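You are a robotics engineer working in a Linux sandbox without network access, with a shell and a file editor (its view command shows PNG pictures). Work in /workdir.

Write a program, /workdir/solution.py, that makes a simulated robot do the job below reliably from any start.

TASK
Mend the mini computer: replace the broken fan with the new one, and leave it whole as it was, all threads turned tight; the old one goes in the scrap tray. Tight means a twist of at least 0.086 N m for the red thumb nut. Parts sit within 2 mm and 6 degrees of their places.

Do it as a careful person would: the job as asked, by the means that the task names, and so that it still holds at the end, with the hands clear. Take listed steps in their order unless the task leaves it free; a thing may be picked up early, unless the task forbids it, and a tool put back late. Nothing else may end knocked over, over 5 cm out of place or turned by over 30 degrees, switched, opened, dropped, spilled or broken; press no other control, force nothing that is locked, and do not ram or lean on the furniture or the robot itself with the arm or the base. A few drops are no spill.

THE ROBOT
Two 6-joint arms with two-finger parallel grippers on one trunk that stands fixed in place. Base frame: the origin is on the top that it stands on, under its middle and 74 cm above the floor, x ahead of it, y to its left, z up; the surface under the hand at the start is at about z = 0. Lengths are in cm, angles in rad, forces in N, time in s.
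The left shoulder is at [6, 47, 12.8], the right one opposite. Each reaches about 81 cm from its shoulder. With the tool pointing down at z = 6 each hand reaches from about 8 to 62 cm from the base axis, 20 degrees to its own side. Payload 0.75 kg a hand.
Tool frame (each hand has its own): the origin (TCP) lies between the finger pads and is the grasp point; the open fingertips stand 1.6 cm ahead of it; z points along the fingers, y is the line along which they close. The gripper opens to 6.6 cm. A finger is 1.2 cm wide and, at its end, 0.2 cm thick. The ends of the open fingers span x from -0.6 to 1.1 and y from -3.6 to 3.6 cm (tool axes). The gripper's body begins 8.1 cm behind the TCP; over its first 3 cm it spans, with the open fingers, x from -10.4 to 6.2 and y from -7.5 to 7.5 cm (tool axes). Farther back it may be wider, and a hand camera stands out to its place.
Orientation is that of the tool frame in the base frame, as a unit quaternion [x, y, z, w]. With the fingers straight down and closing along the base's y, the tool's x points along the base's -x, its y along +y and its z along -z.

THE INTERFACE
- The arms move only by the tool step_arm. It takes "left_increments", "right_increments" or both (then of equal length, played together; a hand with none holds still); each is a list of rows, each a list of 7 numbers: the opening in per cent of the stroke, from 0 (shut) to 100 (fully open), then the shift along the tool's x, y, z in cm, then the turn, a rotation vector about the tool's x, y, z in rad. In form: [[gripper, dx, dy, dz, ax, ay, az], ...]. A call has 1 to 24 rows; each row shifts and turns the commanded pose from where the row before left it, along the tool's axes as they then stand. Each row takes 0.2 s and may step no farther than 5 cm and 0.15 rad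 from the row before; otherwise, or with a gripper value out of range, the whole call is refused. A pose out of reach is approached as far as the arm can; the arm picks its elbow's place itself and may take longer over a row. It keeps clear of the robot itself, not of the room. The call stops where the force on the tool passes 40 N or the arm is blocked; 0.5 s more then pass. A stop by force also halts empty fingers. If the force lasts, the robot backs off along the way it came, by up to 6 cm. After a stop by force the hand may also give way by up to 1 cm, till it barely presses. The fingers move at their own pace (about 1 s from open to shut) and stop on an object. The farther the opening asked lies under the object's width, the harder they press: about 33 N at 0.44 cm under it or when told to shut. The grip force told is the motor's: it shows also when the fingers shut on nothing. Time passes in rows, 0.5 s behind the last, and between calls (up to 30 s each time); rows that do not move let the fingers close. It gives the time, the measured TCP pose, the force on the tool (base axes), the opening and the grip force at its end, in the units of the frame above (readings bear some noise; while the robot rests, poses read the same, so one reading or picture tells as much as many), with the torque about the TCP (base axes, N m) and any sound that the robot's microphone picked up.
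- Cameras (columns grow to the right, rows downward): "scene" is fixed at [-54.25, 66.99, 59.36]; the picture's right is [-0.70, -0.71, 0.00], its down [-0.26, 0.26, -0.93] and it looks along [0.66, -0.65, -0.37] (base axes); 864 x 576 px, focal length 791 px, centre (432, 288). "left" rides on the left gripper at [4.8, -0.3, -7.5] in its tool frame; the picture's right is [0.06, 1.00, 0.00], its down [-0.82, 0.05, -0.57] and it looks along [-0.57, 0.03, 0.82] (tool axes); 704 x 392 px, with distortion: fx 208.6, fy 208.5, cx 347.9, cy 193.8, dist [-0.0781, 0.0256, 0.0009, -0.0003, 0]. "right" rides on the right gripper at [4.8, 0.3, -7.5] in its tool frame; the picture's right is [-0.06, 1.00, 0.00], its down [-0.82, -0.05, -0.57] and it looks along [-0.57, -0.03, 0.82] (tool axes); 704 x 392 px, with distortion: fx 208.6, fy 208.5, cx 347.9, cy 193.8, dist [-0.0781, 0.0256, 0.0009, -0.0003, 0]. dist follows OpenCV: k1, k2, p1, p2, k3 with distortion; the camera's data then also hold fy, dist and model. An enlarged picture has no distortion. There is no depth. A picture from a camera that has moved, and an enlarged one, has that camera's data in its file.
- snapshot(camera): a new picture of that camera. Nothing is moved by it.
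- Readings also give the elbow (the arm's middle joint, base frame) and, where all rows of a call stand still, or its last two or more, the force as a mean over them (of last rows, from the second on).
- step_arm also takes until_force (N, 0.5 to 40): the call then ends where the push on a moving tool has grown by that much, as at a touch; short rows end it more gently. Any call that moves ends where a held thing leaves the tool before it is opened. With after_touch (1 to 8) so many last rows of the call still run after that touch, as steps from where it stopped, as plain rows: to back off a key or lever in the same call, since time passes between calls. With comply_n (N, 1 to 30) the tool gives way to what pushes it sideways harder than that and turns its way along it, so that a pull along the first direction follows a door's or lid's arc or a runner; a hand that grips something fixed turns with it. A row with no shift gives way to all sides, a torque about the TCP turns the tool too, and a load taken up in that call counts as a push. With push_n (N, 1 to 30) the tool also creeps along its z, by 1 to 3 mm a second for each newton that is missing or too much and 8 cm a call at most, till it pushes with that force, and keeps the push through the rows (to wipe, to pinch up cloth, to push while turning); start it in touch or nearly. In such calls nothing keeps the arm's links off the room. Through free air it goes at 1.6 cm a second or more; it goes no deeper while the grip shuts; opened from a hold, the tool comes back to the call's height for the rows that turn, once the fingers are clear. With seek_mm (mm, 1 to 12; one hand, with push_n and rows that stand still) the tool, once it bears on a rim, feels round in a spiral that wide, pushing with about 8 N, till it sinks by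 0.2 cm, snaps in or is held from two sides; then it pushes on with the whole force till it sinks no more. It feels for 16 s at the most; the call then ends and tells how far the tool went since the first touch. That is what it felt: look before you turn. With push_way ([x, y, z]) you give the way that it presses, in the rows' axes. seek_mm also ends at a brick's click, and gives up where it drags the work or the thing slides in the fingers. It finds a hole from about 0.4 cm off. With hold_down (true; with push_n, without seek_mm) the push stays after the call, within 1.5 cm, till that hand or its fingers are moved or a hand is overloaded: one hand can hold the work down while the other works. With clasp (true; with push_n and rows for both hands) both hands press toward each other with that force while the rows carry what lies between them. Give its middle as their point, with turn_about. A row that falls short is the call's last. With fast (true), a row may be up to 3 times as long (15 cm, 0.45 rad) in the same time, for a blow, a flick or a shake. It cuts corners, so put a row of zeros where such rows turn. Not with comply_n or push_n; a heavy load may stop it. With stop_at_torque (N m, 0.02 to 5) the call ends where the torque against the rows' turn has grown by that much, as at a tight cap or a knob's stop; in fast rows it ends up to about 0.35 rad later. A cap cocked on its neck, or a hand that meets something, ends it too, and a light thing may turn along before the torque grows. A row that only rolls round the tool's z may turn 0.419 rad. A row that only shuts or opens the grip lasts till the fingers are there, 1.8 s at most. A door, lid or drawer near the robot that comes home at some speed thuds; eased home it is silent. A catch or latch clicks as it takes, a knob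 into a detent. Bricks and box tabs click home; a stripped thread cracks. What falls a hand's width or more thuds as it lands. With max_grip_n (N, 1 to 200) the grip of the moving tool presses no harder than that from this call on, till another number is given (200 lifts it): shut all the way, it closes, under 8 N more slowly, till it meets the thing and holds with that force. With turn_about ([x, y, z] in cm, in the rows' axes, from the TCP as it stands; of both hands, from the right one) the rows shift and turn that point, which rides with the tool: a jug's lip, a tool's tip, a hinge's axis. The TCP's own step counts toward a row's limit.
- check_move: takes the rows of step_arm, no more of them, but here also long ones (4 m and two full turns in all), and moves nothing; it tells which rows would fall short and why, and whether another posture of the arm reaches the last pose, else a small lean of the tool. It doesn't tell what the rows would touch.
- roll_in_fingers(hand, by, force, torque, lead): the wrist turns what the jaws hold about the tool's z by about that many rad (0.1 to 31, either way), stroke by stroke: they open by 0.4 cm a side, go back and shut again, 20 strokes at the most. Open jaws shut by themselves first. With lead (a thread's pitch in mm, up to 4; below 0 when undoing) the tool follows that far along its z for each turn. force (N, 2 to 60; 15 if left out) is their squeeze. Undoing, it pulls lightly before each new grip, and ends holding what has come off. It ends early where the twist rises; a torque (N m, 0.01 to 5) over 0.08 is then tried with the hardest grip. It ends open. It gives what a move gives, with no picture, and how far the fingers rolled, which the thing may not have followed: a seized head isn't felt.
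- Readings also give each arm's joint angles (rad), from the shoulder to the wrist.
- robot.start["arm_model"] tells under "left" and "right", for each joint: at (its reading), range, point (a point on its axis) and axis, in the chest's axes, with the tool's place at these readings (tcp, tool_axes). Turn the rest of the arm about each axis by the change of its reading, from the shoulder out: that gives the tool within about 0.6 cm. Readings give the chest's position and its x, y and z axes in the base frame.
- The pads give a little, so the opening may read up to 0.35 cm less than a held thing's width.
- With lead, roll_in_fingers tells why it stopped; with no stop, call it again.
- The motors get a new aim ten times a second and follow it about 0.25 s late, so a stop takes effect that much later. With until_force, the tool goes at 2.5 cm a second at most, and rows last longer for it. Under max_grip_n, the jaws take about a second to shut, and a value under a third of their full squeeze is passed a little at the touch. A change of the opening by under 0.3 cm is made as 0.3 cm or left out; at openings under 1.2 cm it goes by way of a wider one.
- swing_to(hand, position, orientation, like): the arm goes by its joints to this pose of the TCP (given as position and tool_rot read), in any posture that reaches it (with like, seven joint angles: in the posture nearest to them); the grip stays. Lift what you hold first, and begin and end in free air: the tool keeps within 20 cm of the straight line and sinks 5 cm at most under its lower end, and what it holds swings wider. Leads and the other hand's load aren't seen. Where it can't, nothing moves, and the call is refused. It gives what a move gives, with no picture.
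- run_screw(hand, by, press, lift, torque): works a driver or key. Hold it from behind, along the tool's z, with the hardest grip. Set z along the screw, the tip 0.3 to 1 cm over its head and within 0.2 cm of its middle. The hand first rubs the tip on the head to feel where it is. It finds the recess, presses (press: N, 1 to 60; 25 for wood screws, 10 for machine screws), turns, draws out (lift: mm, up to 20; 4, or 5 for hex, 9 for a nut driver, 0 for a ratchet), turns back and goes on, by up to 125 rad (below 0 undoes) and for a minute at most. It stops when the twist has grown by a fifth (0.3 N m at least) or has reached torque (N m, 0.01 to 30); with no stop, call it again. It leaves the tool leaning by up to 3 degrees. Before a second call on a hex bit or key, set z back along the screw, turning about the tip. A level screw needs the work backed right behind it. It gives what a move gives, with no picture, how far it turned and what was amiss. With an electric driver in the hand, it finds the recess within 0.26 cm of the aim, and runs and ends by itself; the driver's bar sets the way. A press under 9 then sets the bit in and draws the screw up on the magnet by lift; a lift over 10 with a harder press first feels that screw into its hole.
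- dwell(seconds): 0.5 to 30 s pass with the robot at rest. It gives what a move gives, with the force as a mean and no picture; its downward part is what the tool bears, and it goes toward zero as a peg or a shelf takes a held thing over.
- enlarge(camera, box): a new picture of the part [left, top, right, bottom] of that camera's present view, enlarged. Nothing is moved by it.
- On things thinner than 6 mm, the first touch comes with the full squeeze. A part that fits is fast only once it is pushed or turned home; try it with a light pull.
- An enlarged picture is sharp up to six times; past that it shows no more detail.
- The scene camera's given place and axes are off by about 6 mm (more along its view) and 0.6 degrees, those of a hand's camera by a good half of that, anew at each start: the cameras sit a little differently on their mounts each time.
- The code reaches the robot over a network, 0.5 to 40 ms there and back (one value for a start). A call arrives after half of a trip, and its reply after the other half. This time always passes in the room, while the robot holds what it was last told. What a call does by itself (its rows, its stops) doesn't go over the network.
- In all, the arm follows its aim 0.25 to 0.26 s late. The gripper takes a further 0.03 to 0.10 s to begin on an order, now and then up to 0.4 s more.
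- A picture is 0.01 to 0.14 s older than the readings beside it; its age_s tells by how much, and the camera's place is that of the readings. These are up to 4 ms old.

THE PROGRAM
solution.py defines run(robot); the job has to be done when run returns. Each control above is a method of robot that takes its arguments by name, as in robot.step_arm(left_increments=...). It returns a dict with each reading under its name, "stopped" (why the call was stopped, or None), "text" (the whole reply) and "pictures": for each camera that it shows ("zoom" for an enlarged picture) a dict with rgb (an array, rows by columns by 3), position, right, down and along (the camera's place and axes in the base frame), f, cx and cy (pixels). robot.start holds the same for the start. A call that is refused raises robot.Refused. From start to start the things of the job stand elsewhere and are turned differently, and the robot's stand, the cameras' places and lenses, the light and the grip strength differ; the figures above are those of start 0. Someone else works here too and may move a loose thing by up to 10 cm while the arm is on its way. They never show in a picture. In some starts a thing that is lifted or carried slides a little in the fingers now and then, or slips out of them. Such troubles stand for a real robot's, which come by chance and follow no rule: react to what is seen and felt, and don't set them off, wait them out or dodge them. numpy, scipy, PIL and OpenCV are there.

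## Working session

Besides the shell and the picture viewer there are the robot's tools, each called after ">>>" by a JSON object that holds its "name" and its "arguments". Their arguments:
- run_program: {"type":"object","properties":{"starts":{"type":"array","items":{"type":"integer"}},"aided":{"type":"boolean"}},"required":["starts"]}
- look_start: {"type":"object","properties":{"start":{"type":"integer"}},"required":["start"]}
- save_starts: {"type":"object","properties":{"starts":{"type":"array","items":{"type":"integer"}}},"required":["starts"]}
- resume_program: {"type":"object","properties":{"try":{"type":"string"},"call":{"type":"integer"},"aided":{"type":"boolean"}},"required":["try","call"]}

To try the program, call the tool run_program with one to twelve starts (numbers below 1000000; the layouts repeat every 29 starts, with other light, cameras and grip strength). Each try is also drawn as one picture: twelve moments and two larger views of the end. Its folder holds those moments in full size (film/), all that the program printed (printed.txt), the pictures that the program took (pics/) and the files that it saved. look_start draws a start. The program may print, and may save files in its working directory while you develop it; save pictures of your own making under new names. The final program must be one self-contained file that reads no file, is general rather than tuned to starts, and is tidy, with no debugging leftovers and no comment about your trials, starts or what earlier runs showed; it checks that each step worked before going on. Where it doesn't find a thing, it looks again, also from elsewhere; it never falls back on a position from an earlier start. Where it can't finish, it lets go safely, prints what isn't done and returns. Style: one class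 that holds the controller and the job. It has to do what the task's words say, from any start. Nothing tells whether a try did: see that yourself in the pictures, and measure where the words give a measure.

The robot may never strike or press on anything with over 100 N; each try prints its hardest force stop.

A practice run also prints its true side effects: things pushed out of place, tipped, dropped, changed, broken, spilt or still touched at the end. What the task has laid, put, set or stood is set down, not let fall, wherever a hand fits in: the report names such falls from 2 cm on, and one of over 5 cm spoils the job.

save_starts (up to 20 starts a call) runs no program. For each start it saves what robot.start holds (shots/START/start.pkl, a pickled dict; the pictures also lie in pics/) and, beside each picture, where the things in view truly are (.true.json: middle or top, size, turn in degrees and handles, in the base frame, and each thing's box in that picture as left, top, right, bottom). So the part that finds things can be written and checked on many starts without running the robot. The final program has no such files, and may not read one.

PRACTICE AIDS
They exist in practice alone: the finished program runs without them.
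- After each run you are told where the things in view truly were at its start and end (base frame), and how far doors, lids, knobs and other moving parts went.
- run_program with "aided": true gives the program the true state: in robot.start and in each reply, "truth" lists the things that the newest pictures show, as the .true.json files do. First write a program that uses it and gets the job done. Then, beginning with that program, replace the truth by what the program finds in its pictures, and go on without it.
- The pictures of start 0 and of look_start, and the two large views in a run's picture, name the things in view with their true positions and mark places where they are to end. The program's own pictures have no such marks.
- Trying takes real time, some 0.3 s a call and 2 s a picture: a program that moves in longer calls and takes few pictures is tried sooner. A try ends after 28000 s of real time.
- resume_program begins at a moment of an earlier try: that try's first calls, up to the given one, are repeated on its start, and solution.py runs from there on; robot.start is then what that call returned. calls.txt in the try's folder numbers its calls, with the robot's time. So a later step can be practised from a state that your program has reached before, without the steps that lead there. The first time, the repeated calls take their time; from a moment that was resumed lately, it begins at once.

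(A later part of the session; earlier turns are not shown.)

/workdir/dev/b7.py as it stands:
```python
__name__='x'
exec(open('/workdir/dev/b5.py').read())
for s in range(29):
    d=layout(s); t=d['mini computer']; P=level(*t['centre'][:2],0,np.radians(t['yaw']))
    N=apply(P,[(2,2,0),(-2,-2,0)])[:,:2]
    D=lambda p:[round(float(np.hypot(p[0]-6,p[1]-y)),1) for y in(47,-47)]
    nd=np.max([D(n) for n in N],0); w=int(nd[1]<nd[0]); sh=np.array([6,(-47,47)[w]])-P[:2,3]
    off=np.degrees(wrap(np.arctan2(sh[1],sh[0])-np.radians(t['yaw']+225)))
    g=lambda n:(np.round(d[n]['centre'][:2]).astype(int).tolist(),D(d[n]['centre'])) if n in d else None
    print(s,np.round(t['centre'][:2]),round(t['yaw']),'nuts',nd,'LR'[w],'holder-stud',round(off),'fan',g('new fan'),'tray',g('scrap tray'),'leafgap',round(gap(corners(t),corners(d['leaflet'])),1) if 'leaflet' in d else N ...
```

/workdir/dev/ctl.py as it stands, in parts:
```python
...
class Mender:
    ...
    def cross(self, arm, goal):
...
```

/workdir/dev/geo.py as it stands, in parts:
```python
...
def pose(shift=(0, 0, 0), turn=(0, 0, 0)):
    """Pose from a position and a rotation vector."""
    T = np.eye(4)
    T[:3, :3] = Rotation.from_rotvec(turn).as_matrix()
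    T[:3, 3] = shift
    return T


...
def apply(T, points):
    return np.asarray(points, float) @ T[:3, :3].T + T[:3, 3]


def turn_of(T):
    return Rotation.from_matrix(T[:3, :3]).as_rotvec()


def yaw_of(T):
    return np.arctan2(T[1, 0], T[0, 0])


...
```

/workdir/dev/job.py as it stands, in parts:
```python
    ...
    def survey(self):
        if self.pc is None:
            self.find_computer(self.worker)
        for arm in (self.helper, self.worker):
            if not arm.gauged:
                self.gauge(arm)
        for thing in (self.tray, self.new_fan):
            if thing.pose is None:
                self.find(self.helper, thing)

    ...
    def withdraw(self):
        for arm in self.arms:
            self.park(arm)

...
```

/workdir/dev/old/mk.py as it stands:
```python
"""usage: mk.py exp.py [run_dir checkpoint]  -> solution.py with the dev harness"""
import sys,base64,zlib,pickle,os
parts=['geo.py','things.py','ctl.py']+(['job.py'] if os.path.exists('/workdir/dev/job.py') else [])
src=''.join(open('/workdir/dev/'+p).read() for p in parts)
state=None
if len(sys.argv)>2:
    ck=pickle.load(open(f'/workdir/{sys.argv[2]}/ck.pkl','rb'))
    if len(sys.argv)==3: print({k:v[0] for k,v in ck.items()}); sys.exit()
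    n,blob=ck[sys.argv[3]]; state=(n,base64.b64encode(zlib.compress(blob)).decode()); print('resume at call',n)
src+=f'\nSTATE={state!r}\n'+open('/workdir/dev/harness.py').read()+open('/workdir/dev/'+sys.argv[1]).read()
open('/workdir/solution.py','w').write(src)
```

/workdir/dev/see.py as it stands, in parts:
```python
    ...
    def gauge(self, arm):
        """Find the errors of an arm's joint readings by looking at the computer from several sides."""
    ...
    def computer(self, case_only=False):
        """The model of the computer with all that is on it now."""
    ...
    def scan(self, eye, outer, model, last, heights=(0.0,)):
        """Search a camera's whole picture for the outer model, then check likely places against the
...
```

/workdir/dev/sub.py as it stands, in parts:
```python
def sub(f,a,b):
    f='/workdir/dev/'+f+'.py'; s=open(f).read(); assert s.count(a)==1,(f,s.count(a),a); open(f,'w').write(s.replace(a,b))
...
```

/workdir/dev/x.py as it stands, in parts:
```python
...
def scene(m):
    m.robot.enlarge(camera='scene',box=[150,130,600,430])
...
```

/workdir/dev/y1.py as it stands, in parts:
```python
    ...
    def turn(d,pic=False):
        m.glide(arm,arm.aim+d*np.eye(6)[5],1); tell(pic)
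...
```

```bash
cd /workdir; cat dev/ctl.py dev/harness.py dev/mk.py
```

```text
MOUNTS = {'left': pose((4.8, -0.29, -7.43), np.radians((-28.07, -26.42, 83.60))),
          'right': pose((4.8, 0.29, -7.43), np.radians((-26.90, -28.50, 90.23)))}
MAST = [(np.eye(4), block(5, 5, 0, 6)), (np.eye(4), block(3, 3, 0, 60))]
DITHER = np.array([0.016, 0.026, -0.021, 0.031, 0.023, 0.039])     # beyond each joint's friction
QUARTERS, TWELFTHS = np.arange(4) * np.pi / 2, np.arange(12) * np.pi / 6
REACH = 59.5                          # from shoulder to wrist, with the elbow still bent a little
WRIST = (0, 0, -20)                   # in the tool's frame
ROLL = 2.9                            # how far the wrist is rolled either way
FULL_OPEN = 6.6
CLEAR = 13.0                          # at this height the tool passes over everything with its load
HOLD_FORCE = 32.0                     # of the hand that holds the computer down


class Mender:
    """Works both arms.  The worker does all the work on the computer; the helper holds it down and
    carries what lies beyond the worker's reach.  A step that goes wrong raises RuntimeError."""

    def __init__(self, robot):
        self.robot = robot
        self.now = robot.start
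        self.arms = [self.new_arm(hand) for hand in ('left', 'right')]
        self.worker, self.helper = self.arms
        self.scene = SimpleNamespace(hand='scene', doubt=0.02, held=None)
        self.pc, self.lost = None, False      # the computer's pose, and whether it has to be looked for
        self.fixtures = list(MAST)
        self.binding = STUDS[0]       # the stud on which plates are taken to bind, till one shows otherwise
        self.way_back = []            # the helper's aims on its way to pressing on the computer
        self.tray = new_thing('scrap tray', TRAY, block(5.5, 6.5, 0, 2.8), np.pi, hue=46, cell=0.12)
        self.old_fan = new_plate('broken fan', FAN, 1.5, 1.1)
        self.new_fan = new_plate('new fan', FAN, 1.5, 1.1, hue=18)
        self.filter = new_plate('dust filter', FILTER, 0.6, 0.42, hue=215)
        self.guard = new_plate('finger guard', GUARD, 0.5, 0.34)
        self.nuts = [new_nut(stud) for stud in STUDS]
        self.things = [self.old_fan, self.new_fan, self.filter, self.guard, *self.nuts, self.tray]
        for thing in (self.old_fan, self.filter, self.guard, *self.nuts):
            thing.place = self.seat(thing)

    def new_arm(self, hand):
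        """An arm's model and state.  aim is the joint angles last commanded, lag how far the joints
        sag behind it, offset the error of their readings, hold the pose of the held thing in the hand."""
        model, chest = self.now['arm_model'][hand], np.array(self.now['chest position'])
        tool = pose(model['tcp'] + chest, Rotation.from_matrix(np.transpose(model['tool_axes'])).as_rotvec())
        axes, points = np.array(model['axis'])[JOINTS], np.array(model['point'])[JOINTS] + chest
        signs = np.r_[np.ones(5), -np.sign(axes[5] @ tool[:3, 2])]      # so that both wrists roll the same way
        axes[5], points[5] = -tool[:3, 2], tool[:3, 3]
        arm = SimpleNamespace(
            hand=hand, signs=signs, zero=signs * np.array(model['at'])[JOINTS], points=points,
            axes=axes / np.linalg.norm(axes, axis=1, keepdims=True), tool=tool, shoulder=np.r_[points[0, :2], chest[2]],
            offset=np.zeros(6), lag=np.zeros(6), mount=MOUNTS[hand], doubt=0.08, opening=FULL_OPEN,
            held=None, hold=None, parked=False, gauged=False)
        arm.aim = self.joints(arm)
        return arm

    def other(self, arm):
        return self.helper if arm is self.worker else self.worker

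    # ------------------------------------------------------------ readings
    def joints(self, arm):
        """Joint angles as read, taken from the pose reading, which is the finer one."""
        rough = arm.signs * np.array(self.now[arm.hand + '_joint angles'])[JOINTS]
        read = pose(self.now[arm.hand + '_position'], Rotation.from_quat(self.now[arm.hand + '_tool_rot']).as_rotvec())
        fine = inverse(arm, read, rough)
        return rough if fine is None else fine

    def tool(self, arm):
        return forward(arm, self.joints(arm) + arm.offset)[0]

    def width(self, arm):
        return self.now[arm.hand + '_gripper_width']

    def lift(self, arm):
        """The upward force on the tool."""
        return self.now.get(arm.hand + '_mean force', self.now[arm.hand + '_ft_force'])[2]

    # ------------------------------------------------------------ motion
    def play(self, arm, path, **options):
        """Lead the aim through joint angles, one row each."""
        rows = []
        for q in path:
            step = twist(inv(forward(arm, arm.aim)[0]) @ forward(arm, q)[0])
            most = 0.41 if np.abs(step[:5]).max() < 1e-7 else 0.14
            pieces = int(max(np.linalg.norm(step[:3]) / 4.5, np.abs(q - arm.aim).max() / 0.41,
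                             np.linalg.norm(step[3:]) / most)) + 1
            places = [forward(arm, arm.aim + (q - arm.aim) * k / pieces)[0] for k in range(pieces + 1)]
            rows += [[100 * arm.opening / FULL_OPEN, *twist(inv(a) @ b).round(6).tolist()]
                     for a, b in zip(places, places[1:])]
            arm.aim = np.array(q)
        for first in range(0, len(rows), 24):
            self.now = self.robot.step_arm(**{arm.hand + '_increments': rows[first:first + 24]}, **options)
            if self.now['stopped'] or 'out of reach' in self.now['text']:
                print('CUT', self.now['stopped'], [l for l in self.now['text'].split('\n') if 'out of reach' in l])  #D
                arm.aim, arm.lag = self.joints(arm), np.zeros(6)
                raise RuntimeError(f"the {arm.hand} arm stopped: {self.now['stopped'] or 'out of reach'}")

    def glide(self, arm, end, rows, **options):
        """Lead the aim evenly to those joint angles and let the arm catch up."""
        self.play(arm, [arm.aim + (end - arm.aim) * min(1, (k + 1) / rows) for k in range(rows + 2)], **options)

    def aimed(self, arm):
        """The true pose of the tool that the aim stands for."""
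        return forward(arm, arm.aim - arm.lag + arm.offset)[0]

    def aim_for(self, arm, goal, near=None):
        """The aim that brings the tool to a true pose."""
        q = inverse(arm, goal, (arm.aim if near is None else near) - arm.lag + arm.offset)
        if q is None:
            raise RuntimeError('a place is out of reach')
        return q - arm.offset + arm.lag

    def move(self, arm, goal, stride=2.5):
        """Go along a straight line to a true pose, rolling the way that the wrist's range allows."""
        start = self.aimed(arm)
        shift, turn = goal[:3, 3] - start[:3, 3], turn_of(inv(start) @ goal)
        n = int(max(np.linalg.norm(shift) / 2, np.linalg.norm(turn) / 0.3)) + 1
        knots = [arm.aim]
        for s in np.arange(1, n + 1) / n:
            knots.append(self.aim_for(arm, pose(shift * s) @ start @ pose(turn=turn * s), knots[-1]))
        knots = np.array(knots)
        unwind = np.clip(wrap(knots[-1, 5]), -3.0, 3.0) - knots[-1, 5]
        knots[:, 5] += np.linspace(0, unwind, n + 1)
        rows = int(max(np.linalg.norm(shift) / stride, np.linalg.norm(turn + (0, 0, unwind)) / 0.13)) + 1
        at = np.arange(1, rows + 3) / rows * n
        self.play(arm, np.transpose([np.interp(at, np.arange(n + 1), k) for k in knots.T]))

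    def swing(self, arm, q):
        """Go to an aim joint by joint, as is needed to bend the wrist over to its other side."""
        T = forward(arm, q)[0]
        self.now = self.robot.swing_to(hand=arm.hand, position=T[:3, 3].tolist(),
                                       like=np.insert(arm.signs * q, 2, 0).tolist(),
                                       orientation=Rotation.from_matrix(T[:3, :3]).as_quat().tolist())
        arm.aim, arm.lag = q, np.zeros(6)
        if self.now['stopped'] or np.abs(self.joints(arm) - q).max() > 0.3:
            print('SWING', q, self.joints(arm), self.now['stopped'])  #D
            arm.aim = self.joints(arm)
            raise RuntimeError(f'the {arm.hand} arm did not swing round')

    def shake(self, arm, end, size=1.0, rows=22):
        """Take the aim to end under a dying dither, which leaves no joint held off by its friction."""
        start = arm.aim
        self.play(arm, [start + (end - start) * min(1, (k + 1) / 6) + DITHER * size * (-1) ** k * (1 - k / rows)
                        for k in range(rows)] + [end, end])

    def settle(self, arm, goal, within=0.1, height=0.2, tries=8):
        """Bring the tool to a true pose, that closely sideways and in height."""
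        for n in range(tries):
            self.shake(arm, self.aim_for(arm, goal))
            arm.lag = np.clip(arm.lag + (arm.aim - self.joints(arm) - arm.lag) * max(0.8 / (n + 1), 0.25), -0.04, 0.04)
            miss = twist(inv(goal) @ self.tool(arm))
            if np.linalg.norm(miss * (1, 1, 0, 2, 2, 2)) < within and abs(miss[2]) < height:
                break
        print('  settle', n + 1, (miss * MM).round(1))  #D
        if np.linalg.norm(miss[:3]) > 0.5:
            raise RuntimeError(f'the {arm.hand} hand does not get to its place')

    def lowered(self, arm, depth):
        """The aim lowered by the shoulder alone, which disturbs the tool's place sideways the least."""
        return arm.aim - depth / forward(arm, arm.aim)[1][2, 1] * np.eye(6)[1]

    def dip(self, arm, depth):
        self.glide(arm, self.lowered(arm, depth), int(abs(depth) / 0.15) + 1)

    def relax(self, arm):
        """Stop pushing or pulling."""
        self.glide(arm, self.joints(arm) + arm.lag, 3)

    def roll(self, arm, end, stride=0.4):
        self.glide(arm, np.r_[arm.aim[:5], end], int(abs(end - arm.aim[5]) / stride) + 1)

    def jaws(self, arm, opening, **options):
        arm.opening = opening
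        self.play(arm, [arm.aim] * 3, **options)

    # ------------------------------------------------------------ getting about
    def bearing(self, arm, T):
        """The direction in which a place lies from the arm's shoulder."""
        return np.arctan2(*(T[:3, 3] - arm.shoulder)[1::-1])

    def distance(self, arm, T):
        return np.hypot(*(T[:3, 3] - arm.shoulder)[:2])

    def roll_for(self, arm, goal):
        """How far the wrist is rolled with the tool pointing down at that pose."""
        return abs(wrap(yaw_of(goal @ DOWN) - self.bearing(arm, goal)))

    def excess(self, arm, goal):
        """By how much a pose lies too far out, as a level shift."""
        wrist = apply(goal, WRIST) - arm.shoulder
        return wrist * (1, 1, 0) * max(0.0, 1 - np.sqrt(max(REACH ** 2 - wrist[2] ** 2, 0)) / np.hypot(*wrist[:2]))

    def drawn_in(self, arm, goal):
        return pose(-self.excess(arm, goal)) @ goal

    def rise(self, arm, height):
        here = self.aimed(arm)
        if here[2, 3] < height - 0.3:
            self.move(arm, self.drawn_in(arm, level(0, 0, height - here[2, 3]) @ here), 1.0)

    def travel(self, arm, goal):
        """Go to a pose over the things on the table and round the mast, the other arm out of the way."""
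        self.park(self.other(arm))
        arm.parked = False
        self.cross(arm, goal)

    def cross(self, arm, goal):
        self.rise(arm, CLEAR)
        above = self.drawn_in(arm, level(0, 0, max(0.0, CLEAR - goal[2, 3])) @ goal)
        here = self.aimed(arm)
        way = above[:3, 3] - here[:3, 3]
        share = -here[:2, 3] @ way[:2] / (way[:2] @ way[:2] + 1e-9)
        nearest = here[:3, 3] + share * way
        if 0.1 < share < 0.9 and np.hypot(*nearest[:2]) < 15:
            nearest[:2] *= 16 / np.hypot(*nearest[:2])
            self.move(arm, self.drawn_in(arm, level(*nearest, self.bearing(arm, pose(nearest))) @ DOWN))
        self.move(arm, above)
        if goal[2, 3] < CLEAR:
            self.move(arm, self.drawn_in(arm, goal), 1.0)

    def park(self, arm):
        if not arm.parked:
            self.cross(arm, level(28, 0.85 * arm.shoulder[1], 28) @ DOWN)
            arm.parked = True

    def obstacles(self, but=None):
        loose = [(thing.pose, thing.solid) for thing in self.things if thing.pose is not None and thing is not but]
        return self.fixtures + [(self.pc, CASE_SOLID), (self.pc, STACK_SOLID)] + loose

    def ease(self, arm, goal, but=None):
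        """How good a tool pose is: the more room it has, and the less roll and stretch it needs."""
        gap, roll = room(apply(goal, hand_points(FULL_OPEN)), self.obstacles(but)).min(), self.roll_for(arm, goal)
        return min(gap, 2.5) - 0.25 * roll - 9 * (roll > 2.75) - 3 * np.linalg.norm(self.excess(arm, level(0, 0, 4) @ goal))

    def free_spot(self, shared):
        """A bare place on the robot's side of the table, which both arms reach if it is to be shared."""
        spots = np.array([(x, y, 1.0) for x in np.arange(0, 24, 0.5) for y in np.arange(-40, 40, 0.5)])
        near, far = (np.hypot(*(spots - arm.shoulder)[:, :2].T) for arm in (self.worker, self.helper))
        stretch = np.maximum(near, far) if shared else near
        gap = room(spots, self.obstacles())
        merit = (3 * np.minimum(gap, 5.5) + 0.7 * np.minimum(gap, 8.5) - 0.5 * np.maximum(16 - np.hypot(*spots[:, :2].T), 0)
                 - 2 * np.maximum(22 - np.minimum(near, far), 0) - 0.5 * np.maximum(spots[:, 0] - 19, 0)
                 - 0.1 * np.maximum(stretch - 40, 0) - np.maximum(stretch - 54, 0) - 9 * np.maximum(stretch - 56.4, 0)
                 - 0.03 * np.hypot(*(spots - self.pc[:3, 3])[:, :2].T))
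        if not shared:
            merit -= 0.5 * np.maximum(self.distance(self.helper, self.pc) + 5 - far, 0)
        return level(*spots[merit.argmax(), :2], 0)

import pickle,base64,zlib,traceback,time
np.set_printoptions(precision=3,suppress=True,linewidth=220)
MM=np.array([10,10,10,57.3,57.3,57.3])
class Counter:
    def __init__(s,robot,n): s.r=robot; s.n=n; s.start=robot.start; s.Refused=robot.Refused; s.truth=robot.start.get('truth')
    def __getattr__(s,name):
        f=getattr(s.r,name)
        def g(**k):
            r=f(**k); s.n+=1
            if 'truth' in r: s.truth=r['truth']
            for l in r['text'].split('\n'):
                if 'sound' in l or 'heard' in l: print('SOUND',s.n,l)
            return r
        return g
class Stop(Exception): pass
CK={}; VIEWS=[]; T0=time.time(); FAILS=[]
def ck(m,name):
    d={k:v for k,v in vars(m).items() if k!='robot' and not callable(v)}
    d['now']={k:v for k,v in d['now'].items() if k!='pictures'}
    CK[name]=(m.robot.n,pickle.dumps(d)); print('CK',name,'call',m.robot.n,'t',m.now['t'],'real',round(time.time()-T0),flush=True)
def keep(view,tag,**k):
    VIEWS.append(dict(tag=str(len(VIEWS)),kind=tag,pic={a:b for a,b in view.pic.items() if a!='rgb'},png=cv2.imencode('.png',view.rgb)[1],camera=view.camera,free=cv2.imencode('.png',view.free)[1],**k))
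def begin(m,k,name):
    if k<getattr(m,'step',0): return False
    m.step=k; print('=====',k,name); ck(m,str(k))
    if k>=UNTIL: raise Stop()
    return True
def fail(m,trouble):
    FAILS.append(trouble); print('FAIL at call',m.robot.n,' < '.join(f'{f.name}:{f.lineno}' for f in traceback.extract_tb(trouble.__traceback__)[::-1]))
    ck(m,f'f{len(FAILS)}')
    if len(FAILS)>=MAXFAIL: raise Stop()
def say(m,tag,hand='left'):
    print(tag,'|',' | '.join(l for l in m.now['text'].split('\n') if not l.startswith(('right_' if hand=='left' else 'left_','chest',hand+'_elbow',hand+' joints'))))
def exp(m): m.mend()
def run(robot):
    if STATE:
        m=Mender.__new__(Mender); m.__dict__.update(pickle.loads(zlib.decompress(base64.b64decode(STATE[1])))); m.robot=Counter(robot,STATE[0])
    else: m=Mender(Counter(robot,0))
    try: exp(m)
    except Stop: print('stopped')
    except Exception: print(traceback.format_exc())
    ck(m,'end')
    pickle.dump(CK,open('ck.pkl','wb')); pickle.dump(VIEWS,open('views.pkl','wb'))
"""usage: [UNTIL=k] [MAXFAIL=n] [EXP=x.py] mk.py [run checkpoint] | mk.py final  -> solution.py"""
import sys,base64,zlib,pickle,os
src=''.join(open('/workdir/dev/'+p+'.py').read() for p in('geo','things','ctl','see','job'))
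if sys.argv[1:]==['final']:
    src=''.join(l for l in src.splitlines(True) if not l.rstrip().endswith('#D'))
else:
    state=None
    if len(sys.argv)>1:
        ck=pickle.load(open(f'/workdir/runs/{sys.argv[1]}/ck.pkl','rb'))
        if len(sys.argv)==2: print({k:v[0] for k,v in ck.items()}); sys.exit()
        n,blob=ck[sys.argv[2]]; state=(n,base64.b64encode(zlib.compress(blob)).decode()); print('resume at call',n)
    E=os.environ.get
    src+=f"\nSTATE={state!r}\nUNTIL={E('UNTIL',99)}\nMAXFAIL={E('MAXFAIL',4)}\n"+open('/workdir/dev/harness.py').read()
    if E('EXP'): src+=open('/workdir/dev/'+E('EXP')).read()
compile(src,'solution.py','exec')
open('/workdir/solution.py','w').write(src)
```

```bash
cd /workdir; cat dev/see.py
```

```text
    # ------------------------------------------------------------ seeing
    def look(self, eye, points=None):
        """A picture of a hand's or the scene's camera, enlarged around the given points if there are any."""
        if points is None:
            pic = self.robot.snapshot(camera=eye.hand)['pictures'][eye.hand]
            eye.lens = {key: value for key, value in pic.items() if key != 'rgb'}
            eye.size = np.array(np.shape(pic['rgb'])[1::-1])
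        if eye is self.scene:
            camera, fingers = pose(eye.lens['position']), []
            camera[:3, :3] = Rotation.from_matrix(np.transpose([eye.lens[k] for k in ('right', 'down', 'along')])).as_matrix()
        else:
            camera, fingers = self.tool(eye) @ eye.mount, [apply(inv(eye.mount), s) for s in finger_solids(self.width(eye))]
        if points is not None:
            u = project(eye.lens, apply(inv(camera), points))
            low, high = np.clip(u.min(0), 0, eye.size - 40), np.clip(u.max(0), 40, eye.size)
            half = eye.size * np.clip(((high - low) / eye.size).max(), 0.19, 0.7) / 2
            middle = np.clip((low + high) / 2, half, eye.size - half)
            box = [int(v) for v in (*(middle - half), *(middle + half))]
            pic = self.robot.enlarge(camera=eye.hand, box=box)['pictures']['zoom']
        return view_of(pic, camera, fingers)

    def past_load(self, eye, view):
        return hiding(view, [apply(inv(eye.mount) @ eye.hold, eye.held.solid)]) if eye.held else view

    def find_mount(self, arm):
        """Measure from the open fingers where the camera sits on the hand."""
        self.jaws(arm, FULL_OPEN)
        outline, T = finger_outline(self.width(arm)), inv(MOUNTS[arm.hand])
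        tips = apply(self.tool(arm), block(1.5, 3.9, 0, 2.2))
        for points, reaches in ((None, (12, 10, 8, 6, 4, 3, 2, 2)), (tips, (6, 4, 3, 2, 2))):
            view = view_of(self.look(arm, points).pic, None)
            T, share = fit(view, outline, T, (0.4, 0.4, 0.4, 0.003, 0.003, 0.006), reaches)
            arm.mount = inv(T)
        print('mount', arm.hand, arm.mount[:3, 3].round(2), np.degrees(turn_of(T @ MOUNTS[arm.hand])).round(2), share)  #D
        keep(view, 'mount', T=T, items=[(outline, T)])  #D
        if share < 0.6:
            raise RuntimeError(f'the {arm.hand} fingers are not to be seen')

    def gauge(self, arm):
        """Find the errors of an arm's joint readings by looking at the computer from several sides."""
        sightings, arm.doubt = [], 0.08
        for height, side, roll, lean in ((19, 0, 0, 0), (15, 0, 0, 0), (16, 4, -0.8, 0), (16, -4, 0.8, 0),
                                         (12, 0, 1.5, 0), (12, 0, -2.0, 0), (15, 0, 0, 0.6)):
            if lean and arm is self.worker:
                continue
            goal = self.over_computer(arm, height, side, roll, lean)
            self.travel(arm, goal)
            if not sightings:
                self.find_mount(arm)
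            view = self.see_computer(arm, 1.2 if sightings else 3.0)
            sightings.append((self.joints(arm), arm.mount @ view.computer))
            misfit = self.fit_offsets(arm, sightings)
            self.pc, arm.doubt = self.tool(arm) @ sightings[-1][1], 0.02
        if misfit > 2.5:
            raise RuntimeError(f'the views of the {arm.hand} camera do not agree')
        arm.doubt, arm.gauged = 0.01, True

    def over_computer(self, arm, height, side=0.0, roll=0.0, lean=0.0):
        """A tool pose that points at the computer's top, leaning at least as far as the arm's reach needs."""
        middle = level(*self.pc[:2, 3], 8, self.bearing(arm, self.pc))
        for tilt in np.arange(lean, 1.0, 0.05):
            goal = (middle @ pose(turn=(0, -tilt, 0))
                    @ level(abs(side) / 2, side, height - 8 + 4 * tilt, roll) @ DOWN)
            if not self.excess(arm, goal).any():
                break
        return goal

    def fit_offsets(self, arm, sightings):
        """Fit the joints' offsets so that all sightings show the computer level and at one place.
        Gives the mean misfit, in units of the sightings' scatter."""
        top = level(0, 0, 7.0)

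        def misses(offset):
            seen = [forward(arm, q + offset)[0] @ T @ top for q, T in sightings]
            places = np.array([(*T[:2, 3], wrap(yaw_of(T) - yaw_of(seen[0]))) for T in seen])
            upright = np.array([(T[2, 3] - top[2, 3], *T[:2, 2]) for T in seen])
            q = sightings[0][0]
            tip = (forward(arm, q + offset)[0] - forward(arm, q)[0])[:3, 3]
            return np.r_[offset / 0.07, tip / 0.7, ((places - places.mean(0)) / (0.04, 0.04, 0.004)).ravel(),
                         (upright / (0.05, 0.005, 0.005)).ravel()]
        result = least_squares(misses, arm.offset, loss='soft_l1')
        arm.offset = result.x
        print('  offsets', np.degrees(arm.offset).round(2), np.abs(result.fun[9:]).mean().round(2))  #D
        return np.abs(result.fun[9:]).mean()

    def seat(self, thing):
        """Where a thing belongs in the computer's frame."""
        stack = [self.old_fan, self.filter, self.guard]
        count = {id(self.filter): 1, id(self.guard): 2}.get(id(thing), 0 if thing.stud is None else 3)
        seat = level(0, 0, SINK_TOP + sum(plate.height for plate in stack[:count]))
        return seat if thing.stud is None else seat @ pose(thing.stud)

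    def studs_above(self, height):
        return [drum(x, y, 0.22, min(height, STUD_TOP), STUD_TOP) for x, y, _ in STUDS]

    def computer(self, case_only=False):
        """The model of the computer with all that is on it now."""
        fitted = [thing for thing in self.things if thing.place is not None]
        plates = [thing for thing in fitted if thing.stud is None]
        top = max([SINK_TOP] + [thing.place[2, 3] + thing.height for thing in plates])
        tall = self.studs_above(top) + [apply(thing.place, thing.solid) for thing in fitted if thing.stud is not None]
        case = (CASE, tall + [block(2.85, 2.85, CASE_TOP, top)])
        model = SimpleNamespace(height=CASE_TOP, parts=[case], cell=0.1, hue=None, period=np.pi, solid=CASE_SOLID)
        if plates and not case_only:
            model.height, model.cell = top, plates[-1].cell
            model.parts.insert(0, (moved(plates[-1].place, plates[-1].parts[0][0]), tall))
        return model

    def scan(self, eye, outer, model, last, heights=(0.0,)):
        """Search a camera's whole picture for the outer model, then check likely places against the
        full one in enlarged pictures.  Gives the pose whose yaw is nearest to the last, or None."""
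        view = self.past_load(eye, self.look(eye))
        keep(view, 'scan')  #D
        cell = 2.2 * outer.cell
        yaws = np.arange(0, outer.period + 0.01, 1.5 * cell / outer.solid[:, 0].max())
        known = [thing.pose for thing in self.things if thing.pose is not None and thing is not model]
        for height in heights:
            guesses = [guess for guess in matches(view, outer, level(18, 0, height), 42, yaws, cell, 8, 2.5)
                       if all(np.linalg.norm((guess - T)[:2, 3]) > 3 for T in known)
                       and (not height or room(guess[:3, 3], [(self.pc, CASE_SOLID)]) < 0.5)]
            for guess in guesses[:3]:
                close = self.past_load(eye, self.look(eye, apply(guess, outer.solid * 1.4)))
                T, share = locate(close, model, guess, 1.0, 0.13 * bool(outer.period), eye.doubt)
                keep(close, 'scan', T=T, items=[(p, T) for p, _ in model.parts] if T is not None else [])  #D
                print('  scan', eye.hand, len(VIEWS) - 1, getattr(model, 'name', 'pc'), guess[:3, 3], round(share, 2))  #D
                if share > 0.65:
                    found = close.camera @ T
                    turn = wrap(yaw_of(found) - last, outer.period) if outer.period else 0.0
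                    return level(*found[:2, 3], height, last + turn)
        return None

    def search(self, arm, last, *wanted):
        """Look from one place after another: around the last known pose, then all over the table."""
        places = []
        if last is not None:
            over = level(*last[:2, 3], 21, self.bearing(arm, last))
            places = [(arm, over @ level(ahead, side, 0) @ DOWN) for ahead, side in ((3, 0), (-6, 4), (10, -4))]
        places.append((self.scene, None))
        places += [(eye, level(x, 0.35 * eye.shoulder[1], 30) @ DOWN) for x in (24, 10, 37) for eye in self.arms]
        for eye, goal in places:
            if goal is None:
                self.withdraw()
            else:
                self.travel(eye, goal)
            found = self.scan(eye, *wanted)
            if found is not None:
                return found
        return None

    def find_computer(self, arm):
        last = -1.73 if self.pc is None else yaw_of(self.pc)
        found = self.search(arm, self.pc, self.computer(True), self.computer(), last)
        if found is None:
            raise RuntimeError('the computer is not to be seen')
        self.pc, self.lost = found, False
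        self.worker = min(self.arms, key=lambda arm: max(self.distance(arm, found @ pose(stud)) for stud in STUDS))
        self.helper = next(arm for arm in self.arms if arm is not self.worker)

    def find(self, arm, thing):
        """Search for a loose thing, which may have been moved or have fallen on the table or the case."""
        last = 0.0 if thing.pose is None else yaw_of(thing.pose)
        found = self.search(arm, thing.pose, thing, thing, last, (0.0,) if thing.pose is None else (0.0, CASE_TOP))
        if found is None:
            raise RuntimeError(f'the {thing.name} is not to be seen')
        thing.pose, thing.astray = found, False

    def see_computer(self, arm, reach=0.8, case_only=False):
        """Measure where the computer is, which should be within reach of where it was."""
        view = self.look(arm, apply(self.pc, np.vstack([block(3 + reach, 3 + reach, 6, 9), block(5, 5, 4, 4)])))
        model, bare = self.computer(case_only), self.past_load(arm, view)
        spread = (0.3, 0.3, 0.3, max(arm.doubt, 0.02 * case_only), max(arm.doubt, 0.02 * case_only), 0.05)
        T, share = track(bare, model, inv(view.camera) @ self.pc, spread, (10, 8, 5, 3, 2, 2))
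        if share < 0.8:
            print('  tracking', share)  #D
            T, share = max((T, share), locate(bare, model, flat(self.pc), reach, 0.13, arm.doubt), key=lambda f: f[1])
        keep(bare, 'pc', T=T, items=[(p, T) for p, _ in model.parts])  #D
        if share < 0.6:
            self.lost = True
            raise RuntimeError('the computer is not where it was')
        self.pc, view.computer = view.camera @ T, T
        print(' pc', len(VIEWS) - 1, round(share, 2), apply(self.pc, (0, 0, 7.8)), np.degrees([yaw_of(self.pc), tilt_of(self.pc)]))  #D
        return view

    def see_plate(self, arm, thing, reach=0.8):
        """Measure how the top plate sits on the studs; it may have sunk or tipped since it was last seen."""
        view = self.see_computer(arm, reach, True)
        across = np.array([1, -1, 0]) / np.sqrt(2)
        guesses = [thing.place] + [
            level(0, 0, height, yaw_of(thing.place)) @ pose(turn=tip * across) for tip in (0, 0.1, -0.1, 0.2, -0.2)
            for height in np.arange(self.seat(thing)[2, 3], STUD_TOP + 0.5, 0.3)]
        best = (None, 0.0)
        for guess in guesses:
            studs = [apply(view.computer, s) for s in self.studs_above(guess[2, 3] + thing.height)]
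            best = max(best, track(hiding(view, studs), thing, view.computer @ guess, (0.2, 0.2, 0.2, 0.05, 0.05, 0.05),
                                   (8, 5, 3, 2, 2)), key=lambda found: found[1])
            if best[1] > 0.85:
                break
        keep(view, 'plate', T=best[0], items=[(thing.parts[0][0], best[0])] if best[1] else [])  #D
        if best[1] < 0.65:
            thing.pose, thing.place, thing.astray = flat(self.pc @ thing.place), None, True
            raise RuntimeError(f'the {thing.name} is not on the studs')
        thing.place = inv(view.computer) @ best[0]
        print(' plate', len(VIEWS) - 1, round(best[1], 2), (twist(inv(self.seat(thing)) @ thing.place) * MM).round(1))  #D

    def see_nut(self, arm, nut):
        """Measure how far a nut on its stud stands above its seat."""
        view, seat = self.see_computer(arm), self.seat(nut)
        best = (None, 0.0)
        for height in (nut.place[2, 3], *(seat[2, 3] + np.arange(0, 0.7, 0.2))):
            guess = view.computer @ level(*seat[:2, 3], height)
            best = max(best, fit(view, NUT, guess, (0.02, 0.02, 0.3, 0.002, 0.002, 0.002), (6, 4, 3, 2)), key=lambda f: f[1])
            if best[1] > 0.75:
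                break
        print('  nut', round((inv(view.computer @ seat) @ best[0])[2, 3], 3) if best[1] else None, round(best[1], 2))  #D
        if best[1] < 0.5:
            raise RuntimeError('a thumb nut is not to be seen on its stud')
        nut.place = level(*seat[:2, 3], (inv(view.computer) @ best[0])[2, 3])
        return nut.place[2, 3] - seat[2, 3]

    def see_load(self, arm, view=None):
        """Measure how the held thing lies in the fingers, where it may have slid."""
        thing, best = arm.held, (None, 0.0)
        if not self.holds(arm, thing):
            raise RuntimeError(f'the {thing.name} has slipped from the fingers')
        view = view or self.look(arm, apply(self.tool(arm) @ arm.hold, block(3.2, 3.2, 0, 1.5)))
        if thing.place is not None:
            view = hiding(view, [apply(view.computer, s) for s in self.studs_above(thing.place[2, 3] + thing.height)])
        middle = pose((0.37, 0, TIP - thing.bite / 2))
        for turn, x, z in product((0, 0.1, -0.1, 0.25, -0.25), (0, 0.3, -0.3, 0.6, -0.6), (0, 0.3)):
            guess = inv(arm.mount) @ middle @ pose((x, 0, z), (0, turn, 0)) @ inv(middle) @ arm.hold
            best = max(best, track(view, thing, guess, (0.2, 0.2, 0.2, 0.06, 0.06, 0.02), (8, 6, 4, 3, 2, 2)), key=lambda f: f[1])
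            if best[1] > 0.8:
                break
        keep(view, 'load', T=best[0], items=[(thing.parts[0][0], best[0])] if best[1] else [])  #D
        if best[1] < 0.6:
            raise RuntimeError(f'the {thing.name} is not to be seen in the fingers')
        print(' load', len(VIEWS) - 1, round(best[1], 2), (twist(inv(arm.hold) @ arm.mount @ best[0]) * MM).round(1))  #D
        arm.hold = arm.mount @ best[0]

    def see_loose(self, arm, thing, reach):
        """Measure where a loose thing lies, which should be within reach of where it was."""
        half = max(thing.solid[:, :2].max() + reach + 0.5, 3.5)
        view = self.past_load(arm, self.look(arm, apply(thing.pose, block(half, half, 0, thing.height))))
        T, share = locate(view, thing, thing.pose, reach, 0.13 * bool(thing.period), 0.01)
        keep(view, 'loose', T=T, items=[(thing.parts[0][0], T)] if T is not None else [])  #D
        print(' loose', len(VIEWS) - 1, round(share, 2), (twist(inv(thing.pose) @ view.camera @ T) * MM).round(1) if share else '')  #D
        if share < 0.6:
            thing.astray = True
            raise RuntimeError(f'the {thing.name} is not where it was')
        thing.pose = view.camera @ T
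```

```bash
cd /workdir; df -h . | tail -1; du -sh runs/029_start13 runs/029_start13/* runs/031_start0; grep -n "scan\|FAIL\|Trouble" runs/031_start0/printed.txt; cat dev/v.py
```

```text
/dev/vda        252G  2.3G   79G   3% /
131M	runs/029_start13
27M	runs/031_start0
3:  scan scene 1 pc [16.46  4.84  0.  ] 0.85
6:Trouble: the computer is not where it was
7:FAIL at call 9 see_computer:870 < gauge:741 < survey:1281 < attempt:1361
9:  scan left 5 pc [19.1   2.64  0.  ] 0.98
40:  scan scene 22 scrap tray [ 26.712 -22.44    0.   ] 0.89
41:  scan scene 24 new fan [32.388 -9.636  0.   ] 0.96
exec(open('/workdir/dev/off.py').read())
V=load(sys.argv[1])
if len(sys.argv)==2: print(list(V)); sys.exit()
ims=[]
for k in sys.argv[4:]:
    im=overlay(V[k],getattr(V[k],'items',[]) if os.environ.get('O') else []); cv2.putText(im,k,(8,40),0,1.3,(0,255,255),2); ims.append(im)
grid(ims,int(sys.argv[2]),'/workdir/m1.png',int(sys.argv[3]))
```

```bash
cd /workdir; cat dev/sub.py; python3 - <<'E'
exec(open('/workdir/dev/sub.py').read())
sub('ctl','''SimpleNamespace(hand='scene', doubt=0.02, held=None)''','''SimpleNamespace(hand='scene', doubt=0.02, held=None, turn=np.eye(4))''')
sub('see','''            camera, fingers = pose(eye.lens['position']), []
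            camera[:3, :3] = Rotation.from_matrix(np.transpose([eye.lens[k] for k in ('right', 'down', 'along')])).as_matrix()
''','''            turn = Rotation.from_matrix(np.transpose([eye.lens[axis] for axis in ('right', 'down', 'along')]))
            camera, fingers = pose(eye.lens['position']) @ eye.turn @ pose(turn=turn.as_rotvec()), []
''')
sub('see','1.2 if sightings else 3.0','1.2 if sightings else 6.0')
sub('see','''    def over_computer(self''','''    def gauge_scene(self):
        """Correct the scene camera's direction by where it shows the computer."""
        self.withdraw()
        seen = self.scan(self.scene, self.computer(True), self.computer(), yaw_of(self.pc))
        if seen is not None:
            shown, true = (apply(T, (0, 0, 6)) - self.scene.lens['position'] for T in (seen, self.pc))
            self.scene.turn = pose(turn=np.cross(shown, true) / (shown @ true)) @ self.scene.turn
            print('  scene', np.degrees(turn_of(self.scene.turn)))  #D

    def over_computer(self''')
sub('job','''                self.gauge(arm)
        for thing in (self.tray''','''                self.gauge(arm)
        self.gauge_scene()
        for thing in (self.tray''')
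s=open('/workdir/dev/harness.py').read()
s=s.replace("class Counter:","""_print=print; BRIEF=[]
def print(*a,**k):
    t=' '.join(map(str,a))
    with open('log.txt','a') as f: f.write(t+'\\n')
    if t.startswith(('Trouble','Thumb','The comp','Not done','stopped','Traceback','CUT','SWING','CK end')): _print(CUR[0],t[:900])
CUR=[0]
class Counter:""",1)
s=s.replace("m.step=k; print","m.step=CUR[0]=k; print")
open('/workdir/dev/harness.py','w').write(s)
E
MAXFAIL=5 python3 dev/mk.py; python3 dev/b7.py 2>/dev/null | head -40
```

```text
def sub(f,a,b):
    f='/workdir/dev/'+f+'.py'; s=open(f).read(); assert s.count(a)==1,(f,s.count(a),a); open(f,'w').write(s.replace(a,b))
def between(f,a,b,new):
    f='/workdir/dev/'+f+'.py'; s=open(f).read(); i=s.index(a); j=s.index(b,i) if b else len(s); open(f,'w').write(s[:i]+new+s[j:])
0 [20.  2.] -38 nuts [47.2 52.6] L holder-stud 67 fan ([37, -13], [67.0, 46.1]) tray ([31, -26], [77.1, 32.9]) leafgap 13.9
1 [22. 14.] -45 nuts [37.8 64.3] L holder-stud 75 fan ([41, 4], [55.4, 61.7]) tray ([28, -17], [67.8, 36.7]) leafgap None
2 [24.  7.] -38 nuts [44.9 58.4] L holder-stud 64 fan ([21, -11], [60.2, 39.0]) tray ([33, -24], [76.4, 35.3]) leafgap 12.0
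3 [20.  9.] -21 nuts [41.1 59.3] L holder-stud 52 fan ([16, -5], [52.8, 43.2]) tray ([38, -18], [72.0, 43.3]) leafgap 10.2
4 [33.  5.] -96 nuts [53.  59.7] L holder-stud 113 fan ([10, -17], [64.0, 30.5]) tray ([16, -1], [49.0, 47.3]) leafgap 3.8
5 [17. -3.] -122 nuts [53.7 48.4] R holder-stud 0 fan ([19, -26], [74.4, 24.6]) tray ([36, -15], [69.2, 43.8]) leafgap 19.5
6 [34. -1.] -98 nuts [58.3 55.6] R holder-stud -6 fan ([14, -2], [49.3, 46.2]) tray ([35, -20], [72.6, 39.8]) leafgap 6.6
7 [24.  2.] -94 nuts [51.  53.5] L holder-stud 119 fan ([27, -26], [76.3, 29.3]) tray ([10, -25], [72.1, 22.5]) leafgap 3.6
8 [33.  2.] -135 nuts [55.1 58.4] L holder-stud 151 fan ([29, -14], [65.2, 40.4]) tray ([22, -26], [74.8, 26.6]) leafgap 5.9
9 [16. 14.] -33 nuts [35.  62.5] L holder-stud 69 fan ([14, -5], [52.6, 42.9]) tray ([19, -23], [71.5, 26.8]) leafgap 5.1
10 [24.  3.] -123 nuts [50.  55.7] L holder-stud 149 fan ([30, -20], [71.1, 36.7]) tray ([22, -33], [81.8, 20.8]) leafgap 10.8
11 [31.  0.] -136 nuts [55.3 56.1] L holder-stud 153 fan ([25, -28], [77.6, 26.7]) tray ([9, -17], [63.7, 30.5]) leafgap 7.0
12 [20. 10.] -138 nuts [41.8 62.1] L holder-stud 169 fan ([29, -13], [64.7, 40.9]) tray ([15, -17], [64.6, 31.5]) leafgap 9.6
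13 [22.  9.] -104 nuts [44.3 59.9] L holder-stud 133 fan ([19, -9], [57.1, 40.4]) tray ([35, -15], [68.8, 42.8]) leafgap 15.6
14 [17.  7.] -137 nuts [44.  57.9] L holder-stud 171 fan ([38, 0], [56.5, 56.7]) tray ([25, -16], [66.0, 36.1]) leafgap 19.7
15 [28.  9.] -45 nuts [45.9 61.2] L holder-stud 68 fan ([32, -10], [63.2, 45.2]) tray ([15, -13], [60.2, 35.5]) leafgap 6.8
16 [24.  8.] -122 nuts [45.8 60.5] L holder-stud 149 fan ([20, -9], [57.7, 40.2]) tray ([37, -16], [70.5, 43.2]) leafgap 10.9
17 [28. 11.] -141 nuts [44.8 64.8] L holder-stud 165 fan ([25, -11], [60.8, 40.9]) tray ([12, -16], [63.1, 31.8]) leafgap 3.8
18 [24. 11.] -57 nuts [42.4 60.8] L holder-stud 85 fan ([14, -5], [52.3, 43.2]) tray ([35, -13], [66.6, 45.0]) leafgap 16.5
19 [27.  2.] -106 nuts [52.8 54.8] L holder-stud 128 fan ([6, -9], [55.6, 38.4]) tray ([26, -28], [77.7, 27.2]) leafgap 5.2
20 [23.  7.] -106 nuts [46.3 58.4] L holder-stud 134 fan ([33, -12], [65.3, 43.7]) tray ([38, -26], [80.0, 38.6]) leafgap 15.0
21 [21.  9.] -69 nuts [42.8 58.3] L holder-stud 99 fan ([36, 7], [50.2, 61.5]) tray ([29, -12], [63.6, 41.3]) leafgap 20.5
22 [16.  9.] -122 nuts [42.6 59.1] L holder-stud 157 fan ([14, -14], [61.3, 34.2]) tray ([22, -30], [78.7, 23.5]) leafgap 6.1
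23 [14. 12.] -177 nuts [37.7 61.9] L holder-stud -146 fan ([-4, -14], [62.1, 34.0]) tray ([20, -18], [66.9, 32.1]) leafgap 11.5
24 [17.  4.] -122 nuts [46.9 54.9] L holder-stud 155 fan ([32, -7], [60.3, 47.8]) tray ([28, -25], [75.3, 31.1]) leafgap 17.5
25 [19. 13.] -85 nuts [38.5 63.2] L holder-stud 118 fan ([30, -2], [54.4, 51.2]) tray None leafgap None
26 [14. 16.] -79 nuts [34.6 64.4] L holder-stud 117 fan ([13, -8], [55.7, 39.5]) tray ([21, -28], [76.2, 24.2]) leafgap 5.3
27 [26. 14.] -104 nuts [41.4 66.5] L holder-stud 131 fan ([31, -2], [55.2, 51.1]) tray ([24, -23], [72.2, 30.0]) leafgap 13.7
28 [18. -3.] -56 nuts [52.3 46.3] R holder-stud -65 fan ([26, -20], [69.5, 33.9]) tray ([28, -33], [83.4, 25.9]) leafgap 12.2
```

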